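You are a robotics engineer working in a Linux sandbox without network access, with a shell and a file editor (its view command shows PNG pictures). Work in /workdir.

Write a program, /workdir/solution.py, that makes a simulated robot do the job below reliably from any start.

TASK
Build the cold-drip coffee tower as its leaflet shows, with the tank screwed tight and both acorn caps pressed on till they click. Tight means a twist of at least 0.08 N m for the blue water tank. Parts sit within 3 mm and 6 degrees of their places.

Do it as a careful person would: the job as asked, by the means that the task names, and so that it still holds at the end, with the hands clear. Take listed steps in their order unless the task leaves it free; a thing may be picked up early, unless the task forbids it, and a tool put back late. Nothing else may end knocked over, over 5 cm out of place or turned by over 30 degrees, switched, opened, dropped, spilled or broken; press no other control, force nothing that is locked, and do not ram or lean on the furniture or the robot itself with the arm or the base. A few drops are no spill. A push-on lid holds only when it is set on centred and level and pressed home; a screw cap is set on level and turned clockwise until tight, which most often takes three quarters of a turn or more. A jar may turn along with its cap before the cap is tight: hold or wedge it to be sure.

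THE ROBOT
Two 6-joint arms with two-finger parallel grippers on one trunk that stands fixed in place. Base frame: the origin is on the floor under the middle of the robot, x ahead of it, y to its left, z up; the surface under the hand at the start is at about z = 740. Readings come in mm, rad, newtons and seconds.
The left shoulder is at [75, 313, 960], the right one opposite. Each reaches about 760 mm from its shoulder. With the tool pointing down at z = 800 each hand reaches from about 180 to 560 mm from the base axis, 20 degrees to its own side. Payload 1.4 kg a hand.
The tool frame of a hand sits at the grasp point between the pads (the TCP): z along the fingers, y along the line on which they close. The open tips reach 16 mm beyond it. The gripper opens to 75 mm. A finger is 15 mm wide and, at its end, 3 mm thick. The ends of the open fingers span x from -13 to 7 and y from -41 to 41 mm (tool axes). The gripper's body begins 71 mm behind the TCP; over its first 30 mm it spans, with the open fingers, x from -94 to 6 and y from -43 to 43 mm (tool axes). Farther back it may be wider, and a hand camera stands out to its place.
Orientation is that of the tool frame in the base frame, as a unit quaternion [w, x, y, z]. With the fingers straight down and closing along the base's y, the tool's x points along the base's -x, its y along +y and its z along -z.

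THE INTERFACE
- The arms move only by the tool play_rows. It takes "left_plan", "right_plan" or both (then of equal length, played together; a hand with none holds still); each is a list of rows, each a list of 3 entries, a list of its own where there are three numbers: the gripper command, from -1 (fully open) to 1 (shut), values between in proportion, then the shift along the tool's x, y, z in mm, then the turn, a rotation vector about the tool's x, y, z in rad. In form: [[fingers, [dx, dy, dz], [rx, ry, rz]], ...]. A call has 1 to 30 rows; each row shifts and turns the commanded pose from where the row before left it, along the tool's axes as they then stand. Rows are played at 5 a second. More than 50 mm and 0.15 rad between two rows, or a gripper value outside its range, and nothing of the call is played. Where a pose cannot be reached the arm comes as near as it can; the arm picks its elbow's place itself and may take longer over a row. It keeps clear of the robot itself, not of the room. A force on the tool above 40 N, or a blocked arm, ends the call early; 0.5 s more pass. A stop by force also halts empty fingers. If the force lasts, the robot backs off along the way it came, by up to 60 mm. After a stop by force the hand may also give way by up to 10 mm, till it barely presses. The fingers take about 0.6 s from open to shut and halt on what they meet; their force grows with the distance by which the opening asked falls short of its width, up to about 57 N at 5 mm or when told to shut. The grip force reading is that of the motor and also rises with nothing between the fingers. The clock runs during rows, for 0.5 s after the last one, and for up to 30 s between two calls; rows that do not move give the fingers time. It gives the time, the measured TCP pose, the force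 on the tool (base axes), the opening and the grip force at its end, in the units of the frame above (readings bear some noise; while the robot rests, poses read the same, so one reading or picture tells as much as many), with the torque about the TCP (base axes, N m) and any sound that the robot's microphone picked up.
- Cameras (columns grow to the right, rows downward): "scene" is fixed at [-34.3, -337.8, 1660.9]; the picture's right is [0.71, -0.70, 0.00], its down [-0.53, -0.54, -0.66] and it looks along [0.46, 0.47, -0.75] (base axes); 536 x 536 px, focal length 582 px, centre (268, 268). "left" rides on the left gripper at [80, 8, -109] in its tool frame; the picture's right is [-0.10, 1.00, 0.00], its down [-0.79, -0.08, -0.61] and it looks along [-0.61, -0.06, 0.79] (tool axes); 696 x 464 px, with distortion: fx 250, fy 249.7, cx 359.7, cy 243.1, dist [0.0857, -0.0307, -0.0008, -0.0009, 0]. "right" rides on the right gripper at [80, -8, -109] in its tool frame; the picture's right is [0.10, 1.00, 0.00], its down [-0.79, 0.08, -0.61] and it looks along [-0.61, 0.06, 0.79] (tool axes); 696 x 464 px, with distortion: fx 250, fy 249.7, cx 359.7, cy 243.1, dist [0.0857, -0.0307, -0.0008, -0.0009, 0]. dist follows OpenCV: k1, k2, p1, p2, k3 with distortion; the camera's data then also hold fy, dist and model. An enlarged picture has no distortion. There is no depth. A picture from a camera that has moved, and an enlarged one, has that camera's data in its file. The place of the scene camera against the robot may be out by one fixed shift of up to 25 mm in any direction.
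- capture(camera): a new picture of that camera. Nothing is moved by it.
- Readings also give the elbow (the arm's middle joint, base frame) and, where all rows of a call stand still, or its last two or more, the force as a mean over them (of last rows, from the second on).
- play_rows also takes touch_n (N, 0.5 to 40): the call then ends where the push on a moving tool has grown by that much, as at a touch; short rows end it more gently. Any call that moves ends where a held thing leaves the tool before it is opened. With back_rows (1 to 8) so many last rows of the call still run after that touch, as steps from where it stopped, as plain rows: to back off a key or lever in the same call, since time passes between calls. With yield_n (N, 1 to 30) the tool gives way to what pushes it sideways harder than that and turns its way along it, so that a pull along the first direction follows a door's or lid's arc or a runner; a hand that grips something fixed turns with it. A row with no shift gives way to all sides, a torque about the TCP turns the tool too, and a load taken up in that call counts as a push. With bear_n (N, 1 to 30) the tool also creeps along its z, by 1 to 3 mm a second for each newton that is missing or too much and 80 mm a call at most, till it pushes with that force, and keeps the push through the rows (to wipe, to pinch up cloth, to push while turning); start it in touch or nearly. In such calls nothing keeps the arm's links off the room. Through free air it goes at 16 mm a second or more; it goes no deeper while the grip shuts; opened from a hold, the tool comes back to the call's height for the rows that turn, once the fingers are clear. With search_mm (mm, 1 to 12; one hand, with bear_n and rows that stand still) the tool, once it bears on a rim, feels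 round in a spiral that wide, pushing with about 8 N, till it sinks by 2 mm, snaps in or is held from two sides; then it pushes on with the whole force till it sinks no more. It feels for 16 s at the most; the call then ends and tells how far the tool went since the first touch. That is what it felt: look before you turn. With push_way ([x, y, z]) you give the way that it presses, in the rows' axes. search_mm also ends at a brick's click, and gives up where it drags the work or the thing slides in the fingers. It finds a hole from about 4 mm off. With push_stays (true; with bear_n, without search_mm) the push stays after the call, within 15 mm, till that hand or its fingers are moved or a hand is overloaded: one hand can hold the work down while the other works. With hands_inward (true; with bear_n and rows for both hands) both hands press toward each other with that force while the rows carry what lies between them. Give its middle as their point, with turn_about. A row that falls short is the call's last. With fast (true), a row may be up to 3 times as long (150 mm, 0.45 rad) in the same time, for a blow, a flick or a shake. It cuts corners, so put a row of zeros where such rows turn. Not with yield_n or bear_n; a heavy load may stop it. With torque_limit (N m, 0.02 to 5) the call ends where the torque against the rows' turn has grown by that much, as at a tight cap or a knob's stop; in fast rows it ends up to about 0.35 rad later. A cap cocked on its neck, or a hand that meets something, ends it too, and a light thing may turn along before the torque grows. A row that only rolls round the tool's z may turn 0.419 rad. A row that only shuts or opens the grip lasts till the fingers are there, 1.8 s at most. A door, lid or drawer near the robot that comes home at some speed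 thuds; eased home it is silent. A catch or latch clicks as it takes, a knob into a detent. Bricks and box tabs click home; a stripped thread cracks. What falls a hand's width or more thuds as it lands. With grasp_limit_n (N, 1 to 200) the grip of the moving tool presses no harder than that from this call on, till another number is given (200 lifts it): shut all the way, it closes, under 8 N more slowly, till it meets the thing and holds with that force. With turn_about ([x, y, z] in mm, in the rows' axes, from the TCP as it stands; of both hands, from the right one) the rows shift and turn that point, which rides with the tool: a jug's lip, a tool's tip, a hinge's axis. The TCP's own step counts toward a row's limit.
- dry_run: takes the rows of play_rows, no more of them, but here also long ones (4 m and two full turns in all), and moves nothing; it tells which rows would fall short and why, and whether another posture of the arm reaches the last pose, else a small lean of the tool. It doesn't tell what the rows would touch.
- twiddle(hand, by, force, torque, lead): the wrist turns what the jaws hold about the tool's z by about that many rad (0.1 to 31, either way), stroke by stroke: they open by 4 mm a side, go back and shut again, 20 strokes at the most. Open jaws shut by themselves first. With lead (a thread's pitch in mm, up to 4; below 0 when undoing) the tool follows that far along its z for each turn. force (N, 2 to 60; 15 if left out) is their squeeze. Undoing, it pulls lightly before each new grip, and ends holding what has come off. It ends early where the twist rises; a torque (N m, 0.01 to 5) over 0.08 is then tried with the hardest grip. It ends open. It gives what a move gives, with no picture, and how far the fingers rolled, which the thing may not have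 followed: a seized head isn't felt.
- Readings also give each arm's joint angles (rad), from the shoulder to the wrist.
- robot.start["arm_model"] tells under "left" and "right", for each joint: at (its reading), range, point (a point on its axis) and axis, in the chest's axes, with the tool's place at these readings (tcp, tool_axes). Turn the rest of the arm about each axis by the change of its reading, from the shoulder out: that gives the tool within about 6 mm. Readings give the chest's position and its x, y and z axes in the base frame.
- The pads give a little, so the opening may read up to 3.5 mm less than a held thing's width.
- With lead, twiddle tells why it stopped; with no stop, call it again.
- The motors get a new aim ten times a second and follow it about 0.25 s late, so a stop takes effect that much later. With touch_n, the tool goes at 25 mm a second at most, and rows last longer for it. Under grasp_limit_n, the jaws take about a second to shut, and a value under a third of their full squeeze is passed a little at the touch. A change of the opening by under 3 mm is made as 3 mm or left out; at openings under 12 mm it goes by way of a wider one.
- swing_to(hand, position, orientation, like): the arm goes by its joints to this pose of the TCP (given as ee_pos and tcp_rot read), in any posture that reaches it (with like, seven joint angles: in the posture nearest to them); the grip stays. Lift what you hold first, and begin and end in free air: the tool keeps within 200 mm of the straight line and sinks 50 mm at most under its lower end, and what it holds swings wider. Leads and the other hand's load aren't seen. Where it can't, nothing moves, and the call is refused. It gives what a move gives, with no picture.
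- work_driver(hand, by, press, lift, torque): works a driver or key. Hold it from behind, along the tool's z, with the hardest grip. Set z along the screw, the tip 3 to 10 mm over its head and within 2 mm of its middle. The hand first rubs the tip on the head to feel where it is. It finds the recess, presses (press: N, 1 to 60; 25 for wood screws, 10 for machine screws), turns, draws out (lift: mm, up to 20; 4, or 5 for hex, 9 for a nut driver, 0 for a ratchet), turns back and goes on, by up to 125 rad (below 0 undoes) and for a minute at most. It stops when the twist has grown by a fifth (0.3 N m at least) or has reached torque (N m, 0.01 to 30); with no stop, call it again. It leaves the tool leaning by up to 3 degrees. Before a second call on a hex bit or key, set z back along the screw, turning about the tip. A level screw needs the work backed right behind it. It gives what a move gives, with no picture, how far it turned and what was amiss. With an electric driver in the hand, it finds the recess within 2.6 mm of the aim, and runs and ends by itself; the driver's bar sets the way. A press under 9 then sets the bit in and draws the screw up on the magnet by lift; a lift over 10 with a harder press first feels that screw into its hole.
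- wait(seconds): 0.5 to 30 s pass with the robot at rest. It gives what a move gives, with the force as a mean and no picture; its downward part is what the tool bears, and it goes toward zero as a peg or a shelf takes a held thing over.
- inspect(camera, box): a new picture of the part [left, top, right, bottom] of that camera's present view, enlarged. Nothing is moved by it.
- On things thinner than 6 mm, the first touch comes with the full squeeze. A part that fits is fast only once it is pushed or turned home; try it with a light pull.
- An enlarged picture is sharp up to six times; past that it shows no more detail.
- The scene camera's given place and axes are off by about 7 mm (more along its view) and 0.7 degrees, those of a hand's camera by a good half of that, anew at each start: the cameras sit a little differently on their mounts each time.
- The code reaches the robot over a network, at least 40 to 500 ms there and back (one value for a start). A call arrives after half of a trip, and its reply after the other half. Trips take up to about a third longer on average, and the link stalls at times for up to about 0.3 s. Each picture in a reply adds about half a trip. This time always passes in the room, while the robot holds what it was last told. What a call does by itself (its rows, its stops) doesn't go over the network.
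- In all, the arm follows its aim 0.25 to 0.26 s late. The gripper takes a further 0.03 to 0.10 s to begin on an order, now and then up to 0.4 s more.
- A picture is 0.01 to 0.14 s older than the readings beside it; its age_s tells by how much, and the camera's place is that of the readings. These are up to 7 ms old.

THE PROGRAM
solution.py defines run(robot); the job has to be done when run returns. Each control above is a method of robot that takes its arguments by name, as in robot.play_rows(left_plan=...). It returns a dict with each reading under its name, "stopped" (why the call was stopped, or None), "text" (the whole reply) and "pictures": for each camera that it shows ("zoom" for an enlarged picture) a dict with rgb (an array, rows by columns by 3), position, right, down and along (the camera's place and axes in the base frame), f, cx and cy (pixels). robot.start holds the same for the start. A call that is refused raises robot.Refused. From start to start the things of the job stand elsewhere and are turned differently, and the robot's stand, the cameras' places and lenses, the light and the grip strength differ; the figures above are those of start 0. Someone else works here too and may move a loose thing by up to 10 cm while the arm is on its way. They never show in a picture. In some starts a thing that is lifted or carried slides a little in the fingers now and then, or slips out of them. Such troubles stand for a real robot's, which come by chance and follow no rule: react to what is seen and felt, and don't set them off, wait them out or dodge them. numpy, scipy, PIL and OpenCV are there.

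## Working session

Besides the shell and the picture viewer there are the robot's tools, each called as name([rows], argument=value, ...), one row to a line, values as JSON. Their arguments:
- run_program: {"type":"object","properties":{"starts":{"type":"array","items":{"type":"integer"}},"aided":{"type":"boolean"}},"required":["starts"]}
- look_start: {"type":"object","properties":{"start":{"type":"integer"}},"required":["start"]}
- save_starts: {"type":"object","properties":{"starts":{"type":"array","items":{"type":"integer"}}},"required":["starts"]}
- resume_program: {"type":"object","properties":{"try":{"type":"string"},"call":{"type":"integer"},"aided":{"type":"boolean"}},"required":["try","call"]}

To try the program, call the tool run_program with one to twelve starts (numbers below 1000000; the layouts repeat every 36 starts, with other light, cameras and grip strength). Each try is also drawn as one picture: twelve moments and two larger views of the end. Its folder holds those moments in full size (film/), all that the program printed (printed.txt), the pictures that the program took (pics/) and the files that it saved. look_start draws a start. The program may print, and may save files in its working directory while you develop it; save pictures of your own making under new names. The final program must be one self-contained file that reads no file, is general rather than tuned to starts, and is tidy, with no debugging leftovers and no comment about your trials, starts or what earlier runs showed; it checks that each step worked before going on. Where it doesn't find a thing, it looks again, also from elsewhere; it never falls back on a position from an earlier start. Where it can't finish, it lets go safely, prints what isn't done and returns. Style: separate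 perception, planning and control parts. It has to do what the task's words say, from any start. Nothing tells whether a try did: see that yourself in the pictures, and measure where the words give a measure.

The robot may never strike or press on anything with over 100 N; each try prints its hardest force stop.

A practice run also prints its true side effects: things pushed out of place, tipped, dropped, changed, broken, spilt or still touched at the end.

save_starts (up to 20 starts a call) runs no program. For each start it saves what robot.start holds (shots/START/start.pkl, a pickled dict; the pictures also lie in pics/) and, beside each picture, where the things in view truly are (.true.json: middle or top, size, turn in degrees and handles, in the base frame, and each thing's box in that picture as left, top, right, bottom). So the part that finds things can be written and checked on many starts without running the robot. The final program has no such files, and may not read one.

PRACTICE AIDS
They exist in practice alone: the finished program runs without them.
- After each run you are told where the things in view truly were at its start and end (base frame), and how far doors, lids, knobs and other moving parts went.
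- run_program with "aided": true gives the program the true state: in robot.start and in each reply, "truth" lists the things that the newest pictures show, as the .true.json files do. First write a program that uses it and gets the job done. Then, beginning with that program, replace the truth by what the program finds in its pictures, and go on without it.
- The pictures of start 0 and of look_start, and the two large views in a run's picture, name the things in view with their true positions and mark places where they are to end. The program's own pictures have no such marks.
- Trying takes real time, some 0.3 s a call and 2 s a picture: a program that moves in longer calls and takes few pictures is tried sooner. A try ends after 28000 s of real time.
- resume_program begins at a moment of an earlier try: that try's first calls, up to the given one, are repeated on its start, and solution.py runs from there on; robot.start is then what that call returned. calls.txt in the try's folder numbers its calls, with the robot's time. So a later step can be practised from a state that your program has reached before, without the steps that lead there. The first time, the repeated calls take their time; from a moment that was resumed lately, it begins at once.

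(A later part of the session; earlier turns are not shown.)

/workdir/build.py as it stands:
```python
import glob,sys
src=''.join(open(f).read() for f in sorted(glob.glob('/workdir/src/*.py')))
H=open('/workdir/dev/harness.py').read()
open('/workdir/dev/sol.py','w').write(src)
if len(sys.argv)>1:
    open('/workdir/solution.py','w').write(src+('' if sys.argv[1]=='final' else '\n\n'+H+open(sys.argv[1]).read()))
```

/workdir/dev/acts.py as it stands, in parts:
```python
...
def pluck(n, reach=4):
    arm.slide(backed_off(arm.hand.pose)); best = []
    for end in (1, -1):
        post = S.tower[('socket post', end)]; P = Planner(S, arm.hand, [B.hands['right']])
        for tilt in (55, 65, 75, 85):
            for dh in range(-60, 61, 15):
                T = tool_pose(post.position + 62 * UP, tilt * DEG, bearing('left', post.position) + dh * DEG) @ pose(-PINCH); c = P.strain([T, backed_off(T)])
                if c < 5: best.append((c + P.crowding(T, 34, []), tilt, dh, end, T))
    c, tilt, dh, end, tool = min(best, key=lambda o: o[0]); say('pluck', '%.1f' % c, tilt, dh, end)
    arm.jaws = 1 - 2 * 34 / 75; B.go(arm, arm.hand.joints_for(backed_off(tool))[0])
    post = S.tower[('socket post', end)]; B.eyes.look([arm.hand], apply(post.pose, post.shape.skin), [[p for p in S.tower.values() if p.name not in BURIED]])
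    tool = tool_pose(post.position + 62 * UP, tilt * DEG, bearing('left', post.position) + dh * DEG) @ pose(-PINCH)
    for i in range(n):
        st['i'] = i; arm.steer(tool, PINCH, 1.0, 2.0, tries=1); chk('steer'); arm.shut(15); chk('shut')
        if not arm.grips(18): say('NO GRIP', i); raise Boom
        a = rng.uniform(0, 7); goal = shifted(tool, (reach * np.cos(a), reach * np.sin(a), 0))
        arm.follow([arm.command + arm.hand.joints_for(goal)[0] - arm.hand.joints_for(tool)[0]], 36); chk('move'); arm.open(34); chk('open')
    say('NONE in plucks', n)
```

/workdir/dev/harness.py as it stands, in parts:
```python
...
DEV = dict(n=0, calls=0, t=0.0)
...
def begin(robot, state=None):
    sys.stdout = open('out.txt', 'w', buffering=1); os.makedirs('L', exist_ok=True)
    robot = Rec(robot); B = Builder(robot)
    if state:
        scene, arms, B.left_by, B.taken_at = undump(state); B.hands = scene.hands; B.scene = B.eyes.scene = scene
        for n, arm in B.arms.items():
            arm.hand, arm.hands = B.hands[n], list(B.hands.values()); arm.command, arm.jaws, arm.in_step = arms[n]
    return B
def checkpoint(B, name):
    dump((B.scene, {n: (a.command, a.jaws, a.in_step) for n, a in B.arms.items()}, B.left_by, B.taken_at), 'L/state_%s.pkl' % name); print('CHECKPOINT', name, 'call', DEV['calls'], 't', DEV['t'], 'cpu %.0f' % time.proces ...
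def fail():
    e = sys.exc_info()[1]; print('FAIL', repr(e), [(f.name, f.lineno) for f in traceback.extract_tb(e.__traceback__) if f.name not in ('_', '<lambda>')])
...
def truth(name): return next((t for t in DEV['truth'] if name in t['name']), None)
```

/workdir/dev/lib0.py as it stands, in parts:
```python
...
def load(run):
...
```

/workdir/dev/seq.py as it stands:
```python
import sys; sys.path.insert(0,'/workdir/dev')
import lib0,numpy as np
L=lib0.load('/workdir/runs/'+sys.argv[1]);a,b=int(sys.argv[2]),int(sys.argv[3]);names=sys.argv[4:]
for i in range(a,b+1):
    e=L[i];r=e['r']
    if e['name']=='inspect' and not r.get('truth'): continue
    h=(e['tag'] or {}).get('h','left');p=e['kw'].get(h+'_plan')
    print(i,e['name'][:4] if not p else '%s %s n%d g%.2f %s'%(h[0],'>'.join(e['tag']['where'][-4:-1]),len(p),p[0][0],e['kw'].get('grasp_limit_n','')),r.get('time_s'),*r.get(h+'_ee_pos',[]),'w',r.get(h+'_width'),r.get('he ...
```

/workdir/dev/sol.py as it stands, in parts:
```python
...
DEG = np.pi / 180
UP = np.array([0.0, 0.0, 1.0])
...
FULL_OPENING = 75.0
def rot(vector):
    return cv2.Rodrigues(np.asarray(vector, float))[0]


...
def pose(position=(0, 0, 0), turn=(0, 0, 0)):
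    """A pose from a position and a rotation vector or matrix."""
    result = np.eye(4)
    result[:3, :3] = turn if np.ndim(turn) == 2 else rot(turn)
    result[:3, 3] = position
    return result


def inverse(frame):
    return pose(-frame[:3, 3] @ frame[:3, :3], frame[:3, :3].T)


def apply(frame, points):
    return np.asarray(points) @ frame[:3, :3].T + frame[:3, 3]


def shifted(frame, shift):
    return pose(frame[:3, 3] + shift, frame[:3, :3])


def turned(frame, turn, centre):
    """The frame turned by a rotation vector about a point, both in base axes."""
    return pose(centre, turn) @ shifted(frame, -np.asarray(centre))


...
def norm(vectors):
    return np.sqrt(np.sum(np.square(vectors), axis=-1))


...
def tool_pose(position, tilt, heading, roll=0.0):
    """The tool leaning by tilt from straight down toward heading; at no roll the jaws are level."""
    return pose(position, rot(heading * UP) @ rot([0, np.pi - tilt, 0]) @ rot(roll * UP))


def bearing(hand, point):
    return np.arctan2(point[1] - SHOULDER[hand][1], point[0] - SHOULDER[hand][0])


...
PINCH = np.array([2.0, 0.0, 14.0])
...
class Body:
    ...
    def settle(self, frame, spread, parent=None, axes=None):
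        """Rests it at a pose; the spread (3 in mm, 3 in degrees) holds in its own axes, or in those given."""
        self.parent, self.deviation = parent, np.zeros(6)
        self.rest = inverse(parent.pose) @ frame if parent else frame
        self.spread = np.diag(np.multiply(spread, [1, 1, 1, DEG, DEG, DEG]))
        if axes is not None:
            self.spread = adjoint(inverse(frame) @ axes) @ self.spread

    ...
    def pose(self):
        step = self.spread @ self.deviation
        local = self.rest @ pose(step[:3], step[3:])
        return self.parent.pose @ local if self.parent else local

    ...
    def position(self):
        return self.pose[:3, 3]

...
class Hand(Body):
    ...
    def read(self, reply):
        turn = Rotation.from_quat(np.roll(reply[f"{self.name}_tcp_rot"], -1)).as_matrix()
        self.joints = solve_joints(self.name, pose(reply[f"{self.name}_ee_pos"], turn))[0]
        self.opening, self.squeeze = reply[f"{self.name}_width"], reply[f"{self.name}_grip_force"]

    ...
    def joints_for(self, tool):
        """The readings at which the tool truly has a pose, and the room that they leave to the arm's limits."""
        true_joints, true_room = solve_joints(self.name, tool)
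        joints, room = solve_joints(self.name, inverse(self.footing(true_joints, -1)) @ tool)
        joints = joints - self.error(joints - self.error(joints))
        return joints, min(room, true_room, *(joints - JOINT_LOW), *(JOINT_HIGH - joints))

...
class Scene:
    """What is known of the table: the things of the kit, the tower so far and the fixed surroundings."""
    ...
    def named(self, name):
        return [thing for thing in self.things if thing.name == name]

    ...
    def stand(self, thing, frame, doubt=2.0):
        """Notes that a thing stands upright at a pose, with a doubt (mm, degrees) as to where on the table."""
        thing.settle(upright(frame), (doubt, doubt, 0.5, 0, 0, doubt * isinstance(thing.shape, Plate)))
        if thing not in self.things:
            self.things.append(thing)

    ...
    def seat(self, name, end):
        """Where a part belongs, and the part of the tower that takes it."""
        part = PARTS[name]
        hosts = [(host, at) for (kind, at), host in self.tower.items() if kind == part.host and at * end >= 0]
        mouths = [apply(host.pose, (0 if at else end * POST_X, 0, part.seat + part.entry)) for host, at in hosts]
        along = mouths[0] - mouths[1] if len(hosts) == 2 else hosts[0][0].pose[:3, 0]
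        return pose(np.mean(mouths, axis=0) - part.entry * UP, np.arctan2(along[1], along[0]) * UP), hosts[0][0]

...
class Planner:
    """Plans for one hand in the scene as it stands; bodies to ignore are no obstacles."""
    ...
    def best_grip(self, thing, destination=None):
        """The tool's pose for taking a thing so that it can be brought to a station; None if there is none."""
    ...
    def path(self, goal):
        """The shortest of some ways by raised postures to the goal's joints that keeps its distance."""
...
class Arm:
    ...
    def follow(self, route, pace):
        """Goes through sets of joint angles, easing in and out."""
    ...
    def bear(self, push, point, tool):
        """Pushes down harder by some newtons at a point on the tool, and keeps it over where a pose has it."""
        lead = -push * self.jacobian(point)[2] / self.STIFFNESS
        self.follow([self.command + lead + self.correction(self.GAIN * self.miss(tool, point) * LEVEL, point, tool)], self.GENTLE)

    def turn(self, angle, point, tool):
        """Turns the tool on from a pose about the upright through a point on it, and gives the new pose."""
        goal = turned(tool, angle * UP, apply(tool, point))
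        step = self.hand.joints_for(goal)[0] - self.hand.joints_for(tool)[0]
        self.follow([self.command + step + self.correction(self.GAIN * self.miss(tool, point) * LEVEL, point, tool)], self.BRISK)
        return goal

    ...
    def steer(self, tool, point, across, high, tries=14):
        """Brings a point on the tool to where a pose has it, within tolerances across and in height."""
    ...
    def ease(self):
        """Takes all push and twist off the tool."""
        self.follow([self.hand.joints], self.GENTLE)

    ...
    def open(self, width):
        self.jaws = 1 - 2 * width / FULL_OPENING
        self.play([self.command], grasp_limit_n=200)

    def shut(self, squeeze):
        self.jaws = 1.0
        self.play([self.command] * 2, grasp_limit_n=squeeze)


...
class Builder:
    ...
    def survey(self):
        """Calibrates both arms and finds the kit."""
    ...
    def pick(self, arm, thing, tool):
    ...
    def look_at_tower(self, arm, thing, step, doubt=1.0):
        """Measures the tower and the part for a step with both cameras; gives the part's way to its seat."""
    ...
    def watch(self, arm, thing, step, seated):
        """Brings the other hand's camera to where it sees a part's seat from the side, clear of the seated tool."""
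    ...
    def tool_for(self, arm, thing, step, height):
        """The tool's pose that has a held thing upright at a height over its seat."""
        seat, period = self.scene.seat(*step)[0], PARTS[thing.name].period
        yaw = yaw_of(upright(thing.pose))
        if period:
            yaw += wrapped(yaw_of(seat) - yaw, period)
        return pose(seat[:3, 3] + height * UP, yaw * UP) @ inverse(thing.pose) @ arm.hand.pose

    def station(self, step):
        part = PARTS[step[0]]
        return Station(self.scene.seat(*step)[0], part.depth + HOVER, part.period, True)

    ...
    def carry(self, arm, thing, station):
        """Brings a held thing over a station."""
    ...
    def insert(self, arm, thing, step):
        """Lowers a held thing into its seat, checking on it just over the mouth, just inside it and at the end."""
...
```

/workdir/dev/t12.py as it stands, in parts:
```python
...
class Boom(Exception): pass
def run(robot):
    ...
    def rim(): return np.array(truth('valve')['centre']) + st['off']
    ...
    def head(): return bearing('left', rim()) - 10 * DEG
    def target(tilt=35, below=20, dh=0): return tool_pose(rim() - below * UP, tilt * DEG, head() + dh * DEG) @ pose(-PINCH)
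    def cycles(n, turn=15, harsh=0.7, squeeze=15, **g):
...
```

```bash
cd /workdir && cut -c1-220 runs/065_start54/out.txt | head -20; python3 dev/seq.py 065_start54 0 14 square 2>&1 | cut -c1-200 | head -20
```

```text
   shut left 55.5 tilt 41 head -61 hand moved [ 0.8 -1.2 -0.9  0.3  0.3 -0.2]
G -1 first [40.  -1.  51.3] 0/1 75.0 562,202,948/-121/0 563,202,753/-118/0
  look 1 c5 t1260 cpu2.9 tank sup 0.53 moved [-0.5 -0.2 -1.4  0.3  0.  -0.1] tower 0 0 0 0 0 0 0 0 0 0 67 90 48 90 75 off seat [ 0.  -0.1  2. ] tilt 0.3 hand 1.2 1.9
pluck 2.6 85 30 -1
  look 2 c10 t1277 cpu1.8 tank sup 0.49 moved [ 0.7 -0.9  0.7 -0.3  0.2  0.7] hand 0.7
   steer 2 False [ 1.1  0.1 -2.3] rot [ 0.3  0.6 -0. ]
G 0 steer [ 43.7 156.6 -19.2] 109/193 34.0 465,291,806/133/124 563,202,753/-118/0
JOLT 0 steer 109/193
0 star 1256.4 560.9 206.1 1019.3 w 55.2  squar:562,202,951/-119/0
1 l <module>>run>nudge n1 g1.00  1257.7 560.8 205.8 1019.1 w 55.2  squar:562,202,951/-119/0
2 l <module>>run>shut n2 g1.00 4 1258.9 559.2 206.2 1019.1 w 55.5  squar:561,202,951/-119/1
3 l <module>>run>open n1 g-1.00 200 1259.9 559.2 206.2 1019.1 w 75.0  squar:562,202,951/-119/0
4 insp None w None  squar:562,202,951/-119/0
5 insp None w None  squar:562,202,951/-119/0
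6 l run>trace>follow n8 g-1.00  1265.6 558.2 203.2 1021.9 w 75.0  squar:562,202,951/-119/0
7 l slide>trace>follow n8 g-1.00  1267.8 525.1 215.7 1061.1 w 75.0  squar:562,202,951/-119/0
8 r rest>travel>follow n15 g-1.00  1271.9 293.1 -419.6 1017.9 w 74.5  squar:562,202,951/-119/0
9 l go>travel>follow n18 g0.09  1277.2 458.9 129.6 944.1 w 34.0  squar:562,202,951/-119/0
10 insp None w None  squar:562,202,951/-119/0
11 l slide>trace>follow n7 g0.09  1281.3 512.2 137.7 934.6 w 34.0  squar:566,244,920/-81/44
12 l pluck>steer>nudge n1 g0.09  1282.1 512.8 139.1 935.0 w 34.0  squar:466,288,808/132/129
Traceback (most recent call last):
  File "/workdir/dev/seq.py", line 5, in <module>
    e=L[i];r=e['r']
      ~^^^
IndexError: list index out of range
```

View /workdir/runs/065_start54/film.png

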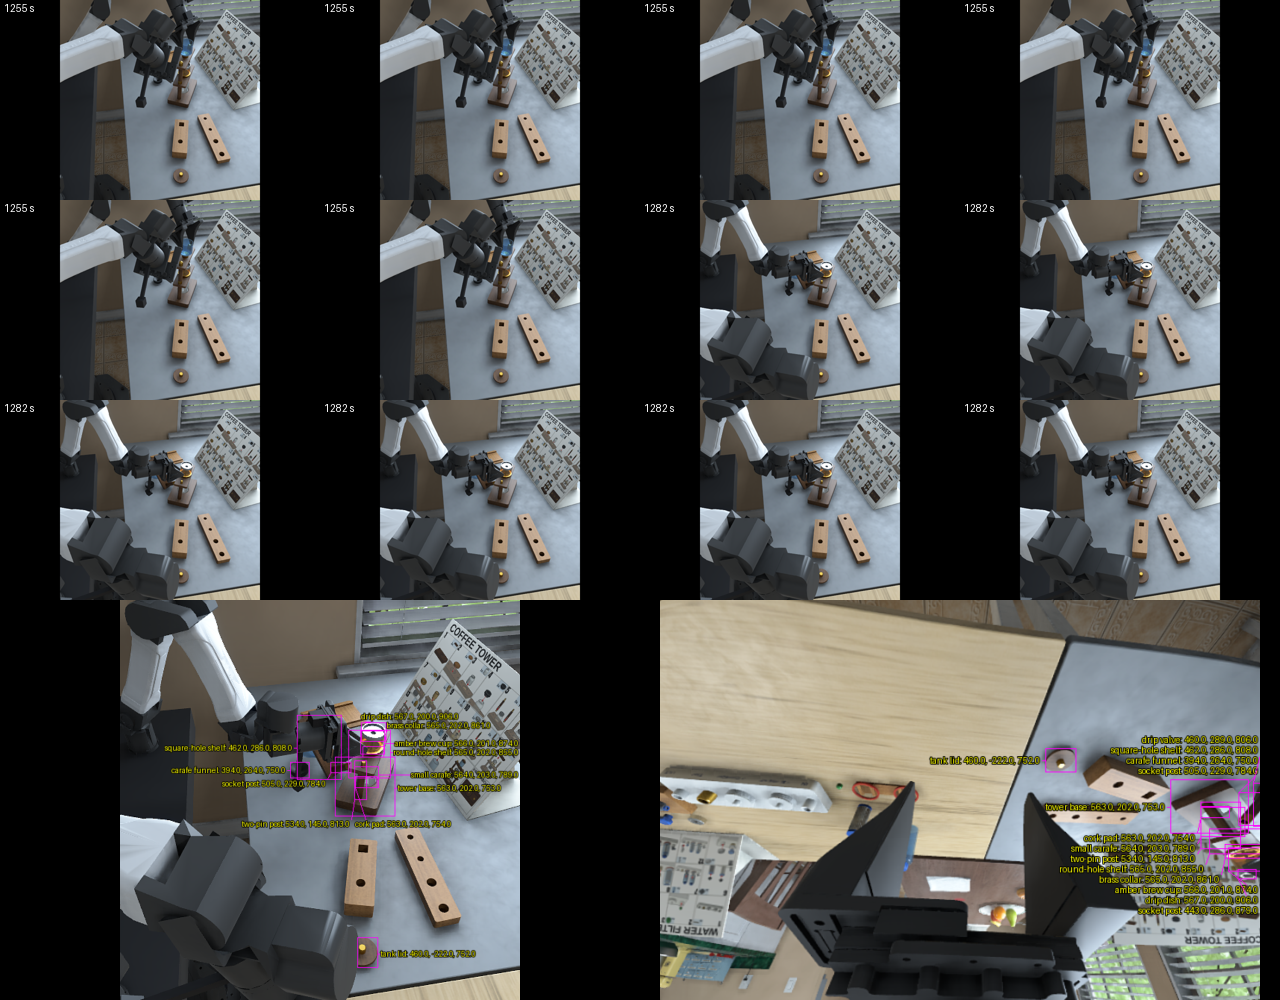

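```bash
cd /workdir && sed -i 's/post.position + 62 \* UP/post.position + 38 * UP/g' dev/acts.py && echo "pluck(50, 3.5)" > dev/variants.txt
```

```text
(no output)
```

resume_program(try="053_start54", call=970, aided=true)

```text
start 54: the program ran to its end; ended at 1588 s after 234 calls; force stops 0; side effects: none; picture: runs/066_start54/film.png
truly, at the start (base frame, mm): tower base middle [563.0, 202.0, 753.0], turned -118.0 degrees; cork pad middle [372.0, 606.0, 756.0], turned -123.0 degrees; small carafe middle [345.0, 517.0, 770.0], turned -95.0 degrees; carafe funnel middle [365.0, 393.0, 750.0], turned -83.0 degrees; two-pin post middle [621.0, 12.0, 809.0], turned -86.0 degrees; two-pin post middle [625.0, -48.0, 809.0], turned -86.0 degrees; round-hole shelf middle [493.0, 477.0, 757.0], turned -77.0 degrees; brass collar middle [412.0, 312.0, 747.0], turned -100.0 degrees; amber brew cup middle [370.0, 220.0, 770.0], turned -97.0 degrees; stemmed filter middle [414.0, 136.0, 765.0], turned -88.0 degrees; drip dish middle [383.0, 56.0, 747.0], turned -94.0 degrees; socket post middle [629.0, -108.0, 798.0], turned -86.0 degrees; socket post middle [633.0, -168.0, 798.0], turned -86.0 degrees; square-hole shelf middle [584.0, 498.0, 757.0], turned -77.0 degrees; drip valve middle [507.0, -16.0, 772.0], turned -106.0 degrees; tank lid middle [460.0, -222.0, 752.0], turned -89.0 degrees
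truly, at the end (base frame, mm): tower base middle [563.0, 202.0, 753.0], turned -118.0 degrees; cork pad middle [563.0, 202.0, 754.0], turned -166.0 degrees; small carafe middle [563.0, 203.0, 789.0], turned -144.0 degrees; carafe funnel middle [458.0, 306.0, 750.0], turned -55.0 degrees; two-pin post middle [594.0, 259.0, 813.0], turned -70.0 degrees; two-pin post middle [532.0, 146.0, 813.0], turned -79.0 degrees; round-hole shelf middle [564.0, 203.0, 855.0], turned -119.0 degrees; brass collar middle [563.0, 203.0, 860.0], turned -111.0 degrees; amber brew cup middle [563.0, 204.0, 874.0], turned -94.0 degrees; stemmed filter middle [563.0, 204.0, 873.0], turned -60.0 degrees; drip dish middle [563.0, 204.0, 905.0], turned -69.0 degrees; socket post middle [594.0, 258.0, 912.0], turned -29.0 degrees; socket post middle [533.0, 146.0, 912.0], turned -48.0 degrees; square-hole shelf middle [563.0, 202.0, 951.0], turned -119.0 degrees; drip valve middle [563.0, 202.0, 948.0], turned -119.0 degrees; tank lid middle [460.0, -222.0, 752.0], turned -89.0 degrees
pluck 0.2 85 -15 1
NONE in plucks 50
```

```bash
cd /workdir; cut -c1-260 runs/064_start54/out.txt | head -30; python3 dev/seq.py 064_start54 10 24 valve 2>&1 | cut -c1-160 | head -20
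```

```text
   shut left 55.5 tilt 41 head -61 hand moved [ 0.8 -1.2 -0.9  0.3  0.3 -0.2]
G -1 first [40.  -1.  51.3] 0/1 75.0 562,202,948/-121/0 563,202,753/-118/0
  look 1 c5 t1260 cpu2.9 tank sup 0.51 moved [-0.4 -0.2 -1.4  0.3  0.  -0.1] tower 0 0 0 0 0 0 0 0 0 0 70 90 49 89 75 off seat [ 0.  -0.1  2. ] tilt 0.3 hand 1.2 1.9
   steer 2 True [ 0.6 -0.1 -1. ] rot [-0.1  0.2  0.1]
   shut left 55.0 tilt 35 head -35 hand moved [ 0.4 -0.2 -0.6  0.1 -0.  -0. ]
G -1 take [-9.9 -0.  -2.9] 0/0 55.0 562,202,948/-121/0 563,202,753/-118/0
G -1 lift [-10.4  -5.8  -4.2] 0/0 55.0 556,202,995/-120/2 563,202,753/-118/0
   lower 2 True -5.0,8.0,3.0 -4.1,5.8,2.0 -3.6,4.8,-2.9 rot [ 0.  -0.  -0.1]
G -1 lower [-6.6  1.5 -4.5] 1/1 55.0 505,-10,814/-106/3 563,202,753/-118/0
   lower 3 True -2.0,6.0,6.0 -0.2,4.7,4.0 -1.5,3.1,0.7 -2.0,2.7,-1.3 rot [ 0.4  0.3 -0.2]
G -1 lower [-5.7  2.1 -4.3] 0/0 55.0 505,-13,806/-106/3 563,202,753/-118/0
   lower 5 True -2.0,3.0,9.0 2.6,-0.6,9.7 2.3,-0.3,6.6 0.9,0.1,3.1 1.4,-0.3,2.9 0.6,-0.7,-0.1 rot [-0.  -0.1 -0. ]
G -1 lower [-5.2  2.6 -4.7] 0/0 55.0 507,-16,797/-106/3 563,202,753/-118/0
   lower 6 True -0.0,-0.0,15.0 0.6,-1.1,15.0 -0.4,-0.0,12.6 -0.9,0.9,8.2 -0.9,0.9,5.3 -0.9,1.1,2.1 -0.9,0.5,-0.9 rot [ 0.4  0.6 -0. ]
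G -1 lower [-5.3  2.6 -4.5] 0/0 55.0 507,-16,781/-106/4 563,202,753/-118/0
   lower 7 True -0.0,-0.0,9.0 0.1,0.2,7.1 1.0,-0.5,6.0 1.0,-1.0,5.1 0.2,-0.1,1.0 0.7,-0.5,0.6 0.4,-0.6,0.5 0.8,-0.1,0.1 rot [0.1 0.1 0.3]
G -1 lower [-5.2  1.6 -5.7] 0/0 55.0 507,-17,773/-106/4 563,202,753/-118/0
G -1 put [ 75.4 -16.6 -45.9] 0/0 75.0 417,-1,767/-103/90 563,202,753/-118/0
put [417.0, -1.0, 767.0] [507.0, -16.0, 772.0]
   steer 2 True [ 0.4  0.4 -0.4] rot [0.3 0.  0.2]
G 0 steer [-9.6 -0.5 -2.8] 0/0 75.0 417,-1,767/-103/90 563,202,753/-118/0
   shut left 0.0 tilt 35 head -51 hand moved [ 0.8 -0.4  0.4  0.6 -0.3  0.3]
G 0 shut [-10.4  -0.1  -3.1] 0/0 0.0 417,-1,767/-103/90 563,202,753/-118/0
NO GRIP 0
10 l slide>trace>follow n8 g1.00  1274.0 562.8 208.0 1075.2 w 55.0  drip :556,202,995/-120/2
11 r rest>travel>follow n15 g-1.00  1277.7 293.1 -420.1 1017.7 w 74.5  drip :556,202,995/-120/2
12 l slide>trace>follow n10 g1.00  1280.3 482.8 0.5 1067.6 w 55.0  drip :476,4,987/-106/3
13 l slide>trace>follow n8 g1.00  1282.6 499.1 -16.0 897.4 w 55.0  drip :502,-8,820/-106/3
14 l transfer>lower>nudge n1 g1.00  1283.4 499.5 -18.0 896.5 w 55.0  drip :504,-9,819/-106/3
15 l transfer>lower>nudge n1 g1.00  1284.2 500.4 -19.3 891.5 w 55.0  drip :505,-10,814/-106/3
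16 l transfer>lower>nudge n1 g1.00  1285.1 502.2 -20.6 889.5 w 55.0  drip :506,-11,811/-106/3
17 l transfer>lower>nudge n1 g1.00  1285.9 500.9 -22.7 886.2 w 55.0  drip :505,-13,808/-106/3
18 l transfer>lower>nudge n1 g1.00  1286.8 500.7 -23.2 884.1 w 55.0  drip :505,-13,806/-106/3
19 l transfer>lower>nudge n1 g1.00  1287.6 504.2 -26.0 885.1 w 55.0  drip :509,-17,807/-106/2
20 l transfer>lower>nudge n1 g1.00  1288.5 504.0 -25.9 882.0 w 55.0  drip :509,-16,804/-106/3
21 l transfer>lower>nudge n1 g1.00  1289.3 503.3 -25.9 878.3 w 55.0  drip :508,-15,800/-106/3
22 l transfer>lower>nudge n1 g1.00  1290.1 503.7 -26.2 878.2 w 55.0  drip :508,-16,800/-106/3
23 l transfer>lower>nudge n1 g1.00  1291.0 503.1 -27.0 875.1 w 55.0  drip :507,-16,797/-106/3
24 l transfer>lower>nudge n1 g1.00  1291.9 503.5 -27.8 875.2 w 55.0  drip :508,-17,797/-106/3
```

```bash
cd /workdir; python3 - <<'E'
p='/workdir/dev/t12.py'; s=open(p).read()
s=s.replace("def target(tilt=35, below=20, dh=0): return tool_pose(rim() - below * UP, tilt","def target(tilt=35, below=20, dh=0, fwd=0): return tool_pose(rim() - below * UP + fwd * rot((head() + dh * DEG) * UP)[:, 0], tilt")
open(p,'w').write(s)
E
python3 build.py dev/t12.py; echo "cycles(45, tilt=45, below=30, fwd=16)" > dev/variants.txt
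```

```text
(no output)
```

resume_program(try="053_start54", call=970, aided=true)

```text
start 54: the program ran to its end; ended at 1274 s after 13 calls; force stops 1, the hardest at 303 N; side effects: tower lower0 on the floor; tower lower1 on the floor; tower cup on the floor; tower filter on the floor; tower dish on the floor; tower upper0 on the floor; picture: runs/067_start54/film.png
truly, at the start (base frame, mm): tower base middle [563.0, 202.0, 753.0], turned -118.0 degrees; cork pad middle [372.0, 606.0, 756.0], turned -123.0 degrees; small carafe middle [345.0, 517.0, 770.0], turned -95.0 degrees; carafe funnel middle [365.0, 393.0, 750.0], turned -83.0 degrees; two-pin post middle [621.0, 12.0, 809.0], turned -86.0 degrees; two-pin post middle [625.0, -48.0, 809.0], turned -86.0 degrees; round-hole shelf middle [493.0, 477.0, 757.0], turned -77.0 degrees; brass collar middle [412.0, 312.0, 747.0], turned -100.0 degrees; amber brew cup middle [370.0, 220.0, 770.0], turned -97.0 degrees; stemmed filter middle [414.0, 136.0, 765.0], turned -88.0 degrees; drip dish middle [383.0, 56.0, 747.0], turned -94.0 degrees; socket post middle [629.0, -108.0, 798.0], turned -86.0 degrees; socket post middle [633.0, -168.0, 798.0], turned -86.0 degrees; square-hole shelf middle [584.0, 498.0, 757.0], turned -77.0 degrees; drip valve middle [507.0, -16.0, 772.0], turned -106.0 degrees; tank lid middle [460.0, -222.0, 752.0], turned -89.0 degrees
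truly, at the end (base frame, mm): tower base middle [565.0, 208.0, 753.0], turned -122.0 degrees; cork pad middle [565.0, 209.0, 754.0], turned -167.0 degrees; small carafe middle [566.0, 209.0, 789.0], turned -143.0 degrees; carafe funnel middle [458.0, 306.0, 750.0], turned -55.0 degrees; two-pin post middle [1050.0, 497.0, 530.0], turned 74.0 degrees; two-pin post middle [2835.0, 47.0, 840.0], turned -10.0 degrees; round-hole shelf middle [1644.0, -52.0, 880.0], turned 169.0 degrees; brass collar middle [3117.0, -1009.0, 2571.0], turned 134.0 degrees; amber brew cup middle [1765.0, 409.0, 2058.0], turned -112.0 degrees; stemmed filter middle [3188.0, 398.0, 2665.0], turned -57.0 degrees; drip dish middle [688.0, -2728.0, 616.0], turned 80.0 degrees; socket post middle [48.0, 682.0, 69.0], turned -133.0 degrees; socket post middle [619.0, -2431.0, 1317.0], turned 48.0 degrees; square-hole shelf middle [280.0, 670.0, 758.0], turned -57.0 degrees; drip valve middle [306.0, 656.0, 761.0], turned -72.0 degrees; tank lid middle [460.0, -222.0, 752.0], turned -89.0 degrees
EXC 0 the force on the tool passed its limit at 303 N (the readings are from after the stop); the commanded pose is now the measured one
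```

```bash
cd /workdir && cut -c1-200 runs/067_start54/out.txt | head -12; python3 - <<'E'
import sys; sys.path.insert(0,'/workdir/dev')
import lib0
L=lib0.load('/workdir/runs/067_start54')
for e in L[-3:]:
    print(e['name'],{k:(v if 'plan' not in k else (len(v),v[0][0])) for k,v in e['kw'].items()}); print('   ',*[l for l in e['r']['text'].split('\n') if not l.startswith(('right','chest','stop'))],sep=' | ')
print([t for t in L[-3]['r']['truth'] if 'valve' in t['name']])
E
```

```text
   shut left 55.5 tilt 41 head -61 hand moved [ 0.8 -1.2 -0.9  0.3  0.3 -0.2]
G -1 first [40.  -1.  51.3] 0/1 75.0 562,202,948/-121/0 563,202,753/-118/0
  look 1 c5 t1260 cpu3.8 tank sup 0.51 moved [-0.4 -0.2 -1.4  0.3  0.  -0.1] tower 0 0 0 0 0 0 0 0 0 0 70 90 49 89 75 off seat [ 0.  -0.1  2. ] tilt 0.3 hand 1.2 1.9
   steer 2 True [ 0.6  0.6 -0.7] rot [0.1 0.3 0.1]
G 0 steer [ -8.   -0.7 -19.3] 0/0 75.0 562,202,948/-121/0 563,202,753/-118/0
   shut left 54.5 tilt 45 head -21 hand moved [ 0.6 -2.   0.6  0.3 -0.3 -0.1]
G 0 shut [ -8.7   1.2 -19.8] 0/0 54.5 562,202,948/-121/1 563,202,753/-118/0
G 0 move [ -9.3  -0.8 -19.2] 1/1 54.5 561,202,948/-122/0 563,202,753/-118/0
   TEXT 11 stopped in row 1 (left hand): the force on the tool passed its limit at 303 N (the readings are from after the stop); the commanded pose is now the measured one ['the right upper arm leant 
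FAIL Setback('the left arm stopped: stopped in row 1 (left hand): the force on the tool passed its limit at 303 N (the readings are from after the stop); the commanded pose is now the measured one') [
EXC 0 the force on the tool passed its limit at 303 N (the readings are from after the stop); the commanded pose is now the measured one
play_rows {'left_plan': (2, 1.0), 'grasp_limit_n': 15}
    | time_s: 1271.2 | left_ee_pos: [569.5, 196.1, 1014.3] | left_tcp_rot: [0.403, 0.16, 0.898, -0.08] | left_wrist_force: [3.7, -0.8, 0.3] | left_mean force: [4.33, -0.43, 0.79] | left_moment: [-0.01, -0.09, -0.02] | left_width: 54.5 | left_grip_force: 13.4 | left_joint angles: [0.161, 0.386, 0.0, 1.415, 0.506, 1.412, -0.122] | left_elbow: [178.0, 281.1, 1205.2] | left joints allow a turn about the tool's z of: [1.92, -2.094]
play_rows {'left_plan': (4, 1.0)}
    | time_s: 1272.7 | left_ee_pos: [567.8, 197.5, 1013.8] | left_tcp_rot: [0.393, 0.246, 0.879, -0.109] | left_wrist_force: [-6.8, -0.3, 0.0] | left_moment: [-0.06, -0.07, 0.07] | left_width: 54.5 | left_grip_force: 12.4 | left_joint angles: [0.126, 0.412, 0.0, 1.372, 0.564, 1.262, -0.29] | left_elbow: [185.1, 284.1, 1201.9] | left joints allow a turn about the tool's z of: [1.745, -2.443]
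play_rows {'left_plan': (1, -1.0), 'grasp_limit_n': 200}
    | time_s: 1273.8 | left_ee_pos: [610.1, 361.7, 1102.9] | left_tcp_rot: [0.312, 0.304, 0.753, 0.494] | left_wrist_force: [-0.3, -2.2, 1.7] | left_mean force: [2.09, 0.44, -4.37] | left_moment: [0.02, -0.04, 0.04] | left_width: 75.0 | left_grip_force: 0.1 | left_joint angles: [0.141, 0.447, 0.0, 1.377, 0.18, 2.286, -1.096] | left_elbow: [193.1, 281.0, 1198.2] | left joints allow a turn about the tool's z of: [0.873, -3.142] | the right upper arm leant on something, up to 16 N | heard: pop, pop, thud, thud, thud, thud
[{'name': 'drip valve', 'centre': [562.0, 202.0, 948.0], 'size': [28.0, 28.0, 46.0], 'yaw': -121.0, 'tilt': 1, 'foot_top_z': [925.0, 971.0]}]
```

```bash
cd /workdir; cat > dev/t13.py <<'E'
class Boom(Exception): pass
def run(robot):
    real = sys.stdout; B = begin(robot); rng = np.random.default_rng(1); st = dict(i=-1)
    def say(*a): print(*a); print(*a, file=real)
    try:
        B.survey(); S = B.scene; arm = B.arms['left']
        tank, valve = S.named('tank')[0], S.named('valve')[0]; step = DEV['step'] = ('tank', 0)
        S.tower = {('valve', 0): valve}
        def straighten():
            S.stand(valve, valve.pose)
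            if step in S.tower: tank.settle(shifted(S.seat(*step)[0], np.clip(tank.position[2] - S.seat(*step)[0][2, 3], 0, 6) * UP), (0.6, 0.6, 1, 0.5, 0.5, 0), valve)
        Scene.straighten = lambda self: straighten()
        B.pick(arm, tank, Planner(S, arm.hand, [tank, B.hands['right']]).best_grip(tank, B.station(step)))
        B.carry(arm, tank, B.station(step)); B.watch(arm, tank, step, B.tool_for(arm, tank, step, 0)); B.insert(arm, tank, step); S.tower[step] = tank; S.straighten()
        middle = shifted(B.tool_for(arm, tank, step, 0), -S.seat(*step)[0][:3, 3]); foot = inverse(middle)[:3, 3]
        tool = pose(tank.position) @ middle; arm.bear(3, foot, tool)
        for _ in range(2): tool = arm.turn(-10 * DEG, foot, tool)
        arm.ease(); arm.open(FULL_OPENING); hs = []
        def chk(label):
            v = truth('valve'); j = norm(np.subtract(v['centre'], st.get('v', v)['centre'])); st['v'] = v
            print('G', st['i'], DEV['calls'], label, apply(inverse(arm.hand.pose), tank.position + 60.7 * UP), arm.hand.opening, v['centre'], v['yaw'], v['tilt'], *B.sounds)
            if j > 8 or v['tilt'] > 8 or B.sounds: say('JOLT', st['i'], label, '%.0f' % j); raise Boom
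        for i in range(70):
            st['i'] = i
            if i % 10 == 0: hs.append('%.1f' % -B.look_at_tower(arm, tank, step)[2]); off = tank.position + 60.7 * UP - truth('valve')['centre']; checkpoint(B, 'c%d' % i)
            rim = truth('valve')['centre'] + off; head = bearing('left', rim) + 8 * DEG
            tilt, below, fwd = (35, 20, 0) if i < 45 else (40, 30, 16)
            tool = tool_pose(rim - below * UP + fwd * rot(head * UP)[:, 0], tilt * DEG, head) @ pose(-PINCH)
            arm.steer(tool, PINCH, 1.2, 2.0, tries=1); chk('steer'); arm.shut(15); chk('shut')
            a = rng.uniform(0, 7); goal = shifted(turned(tool, -rng.uniform(0, 25) * DEG * UP, rim), (3 * np.cos(a), 3 * np.sin(a), rng.uniform(-4, 1)))
            arm.follow([arm.command + arm.hand.joints_for(goal)[0] - arm.hand.joints_for(tool)[0]], 36); chk('move'); arm.open(75); chk('open')
        say('NONE')
    except Boom: pass
    except Exception as e: fail(); say('EXC', st['i'], str(e)[-130:-80])
    say(*hs)
E
python3 build.py dev/t13.py
```

```text
(no output)
```

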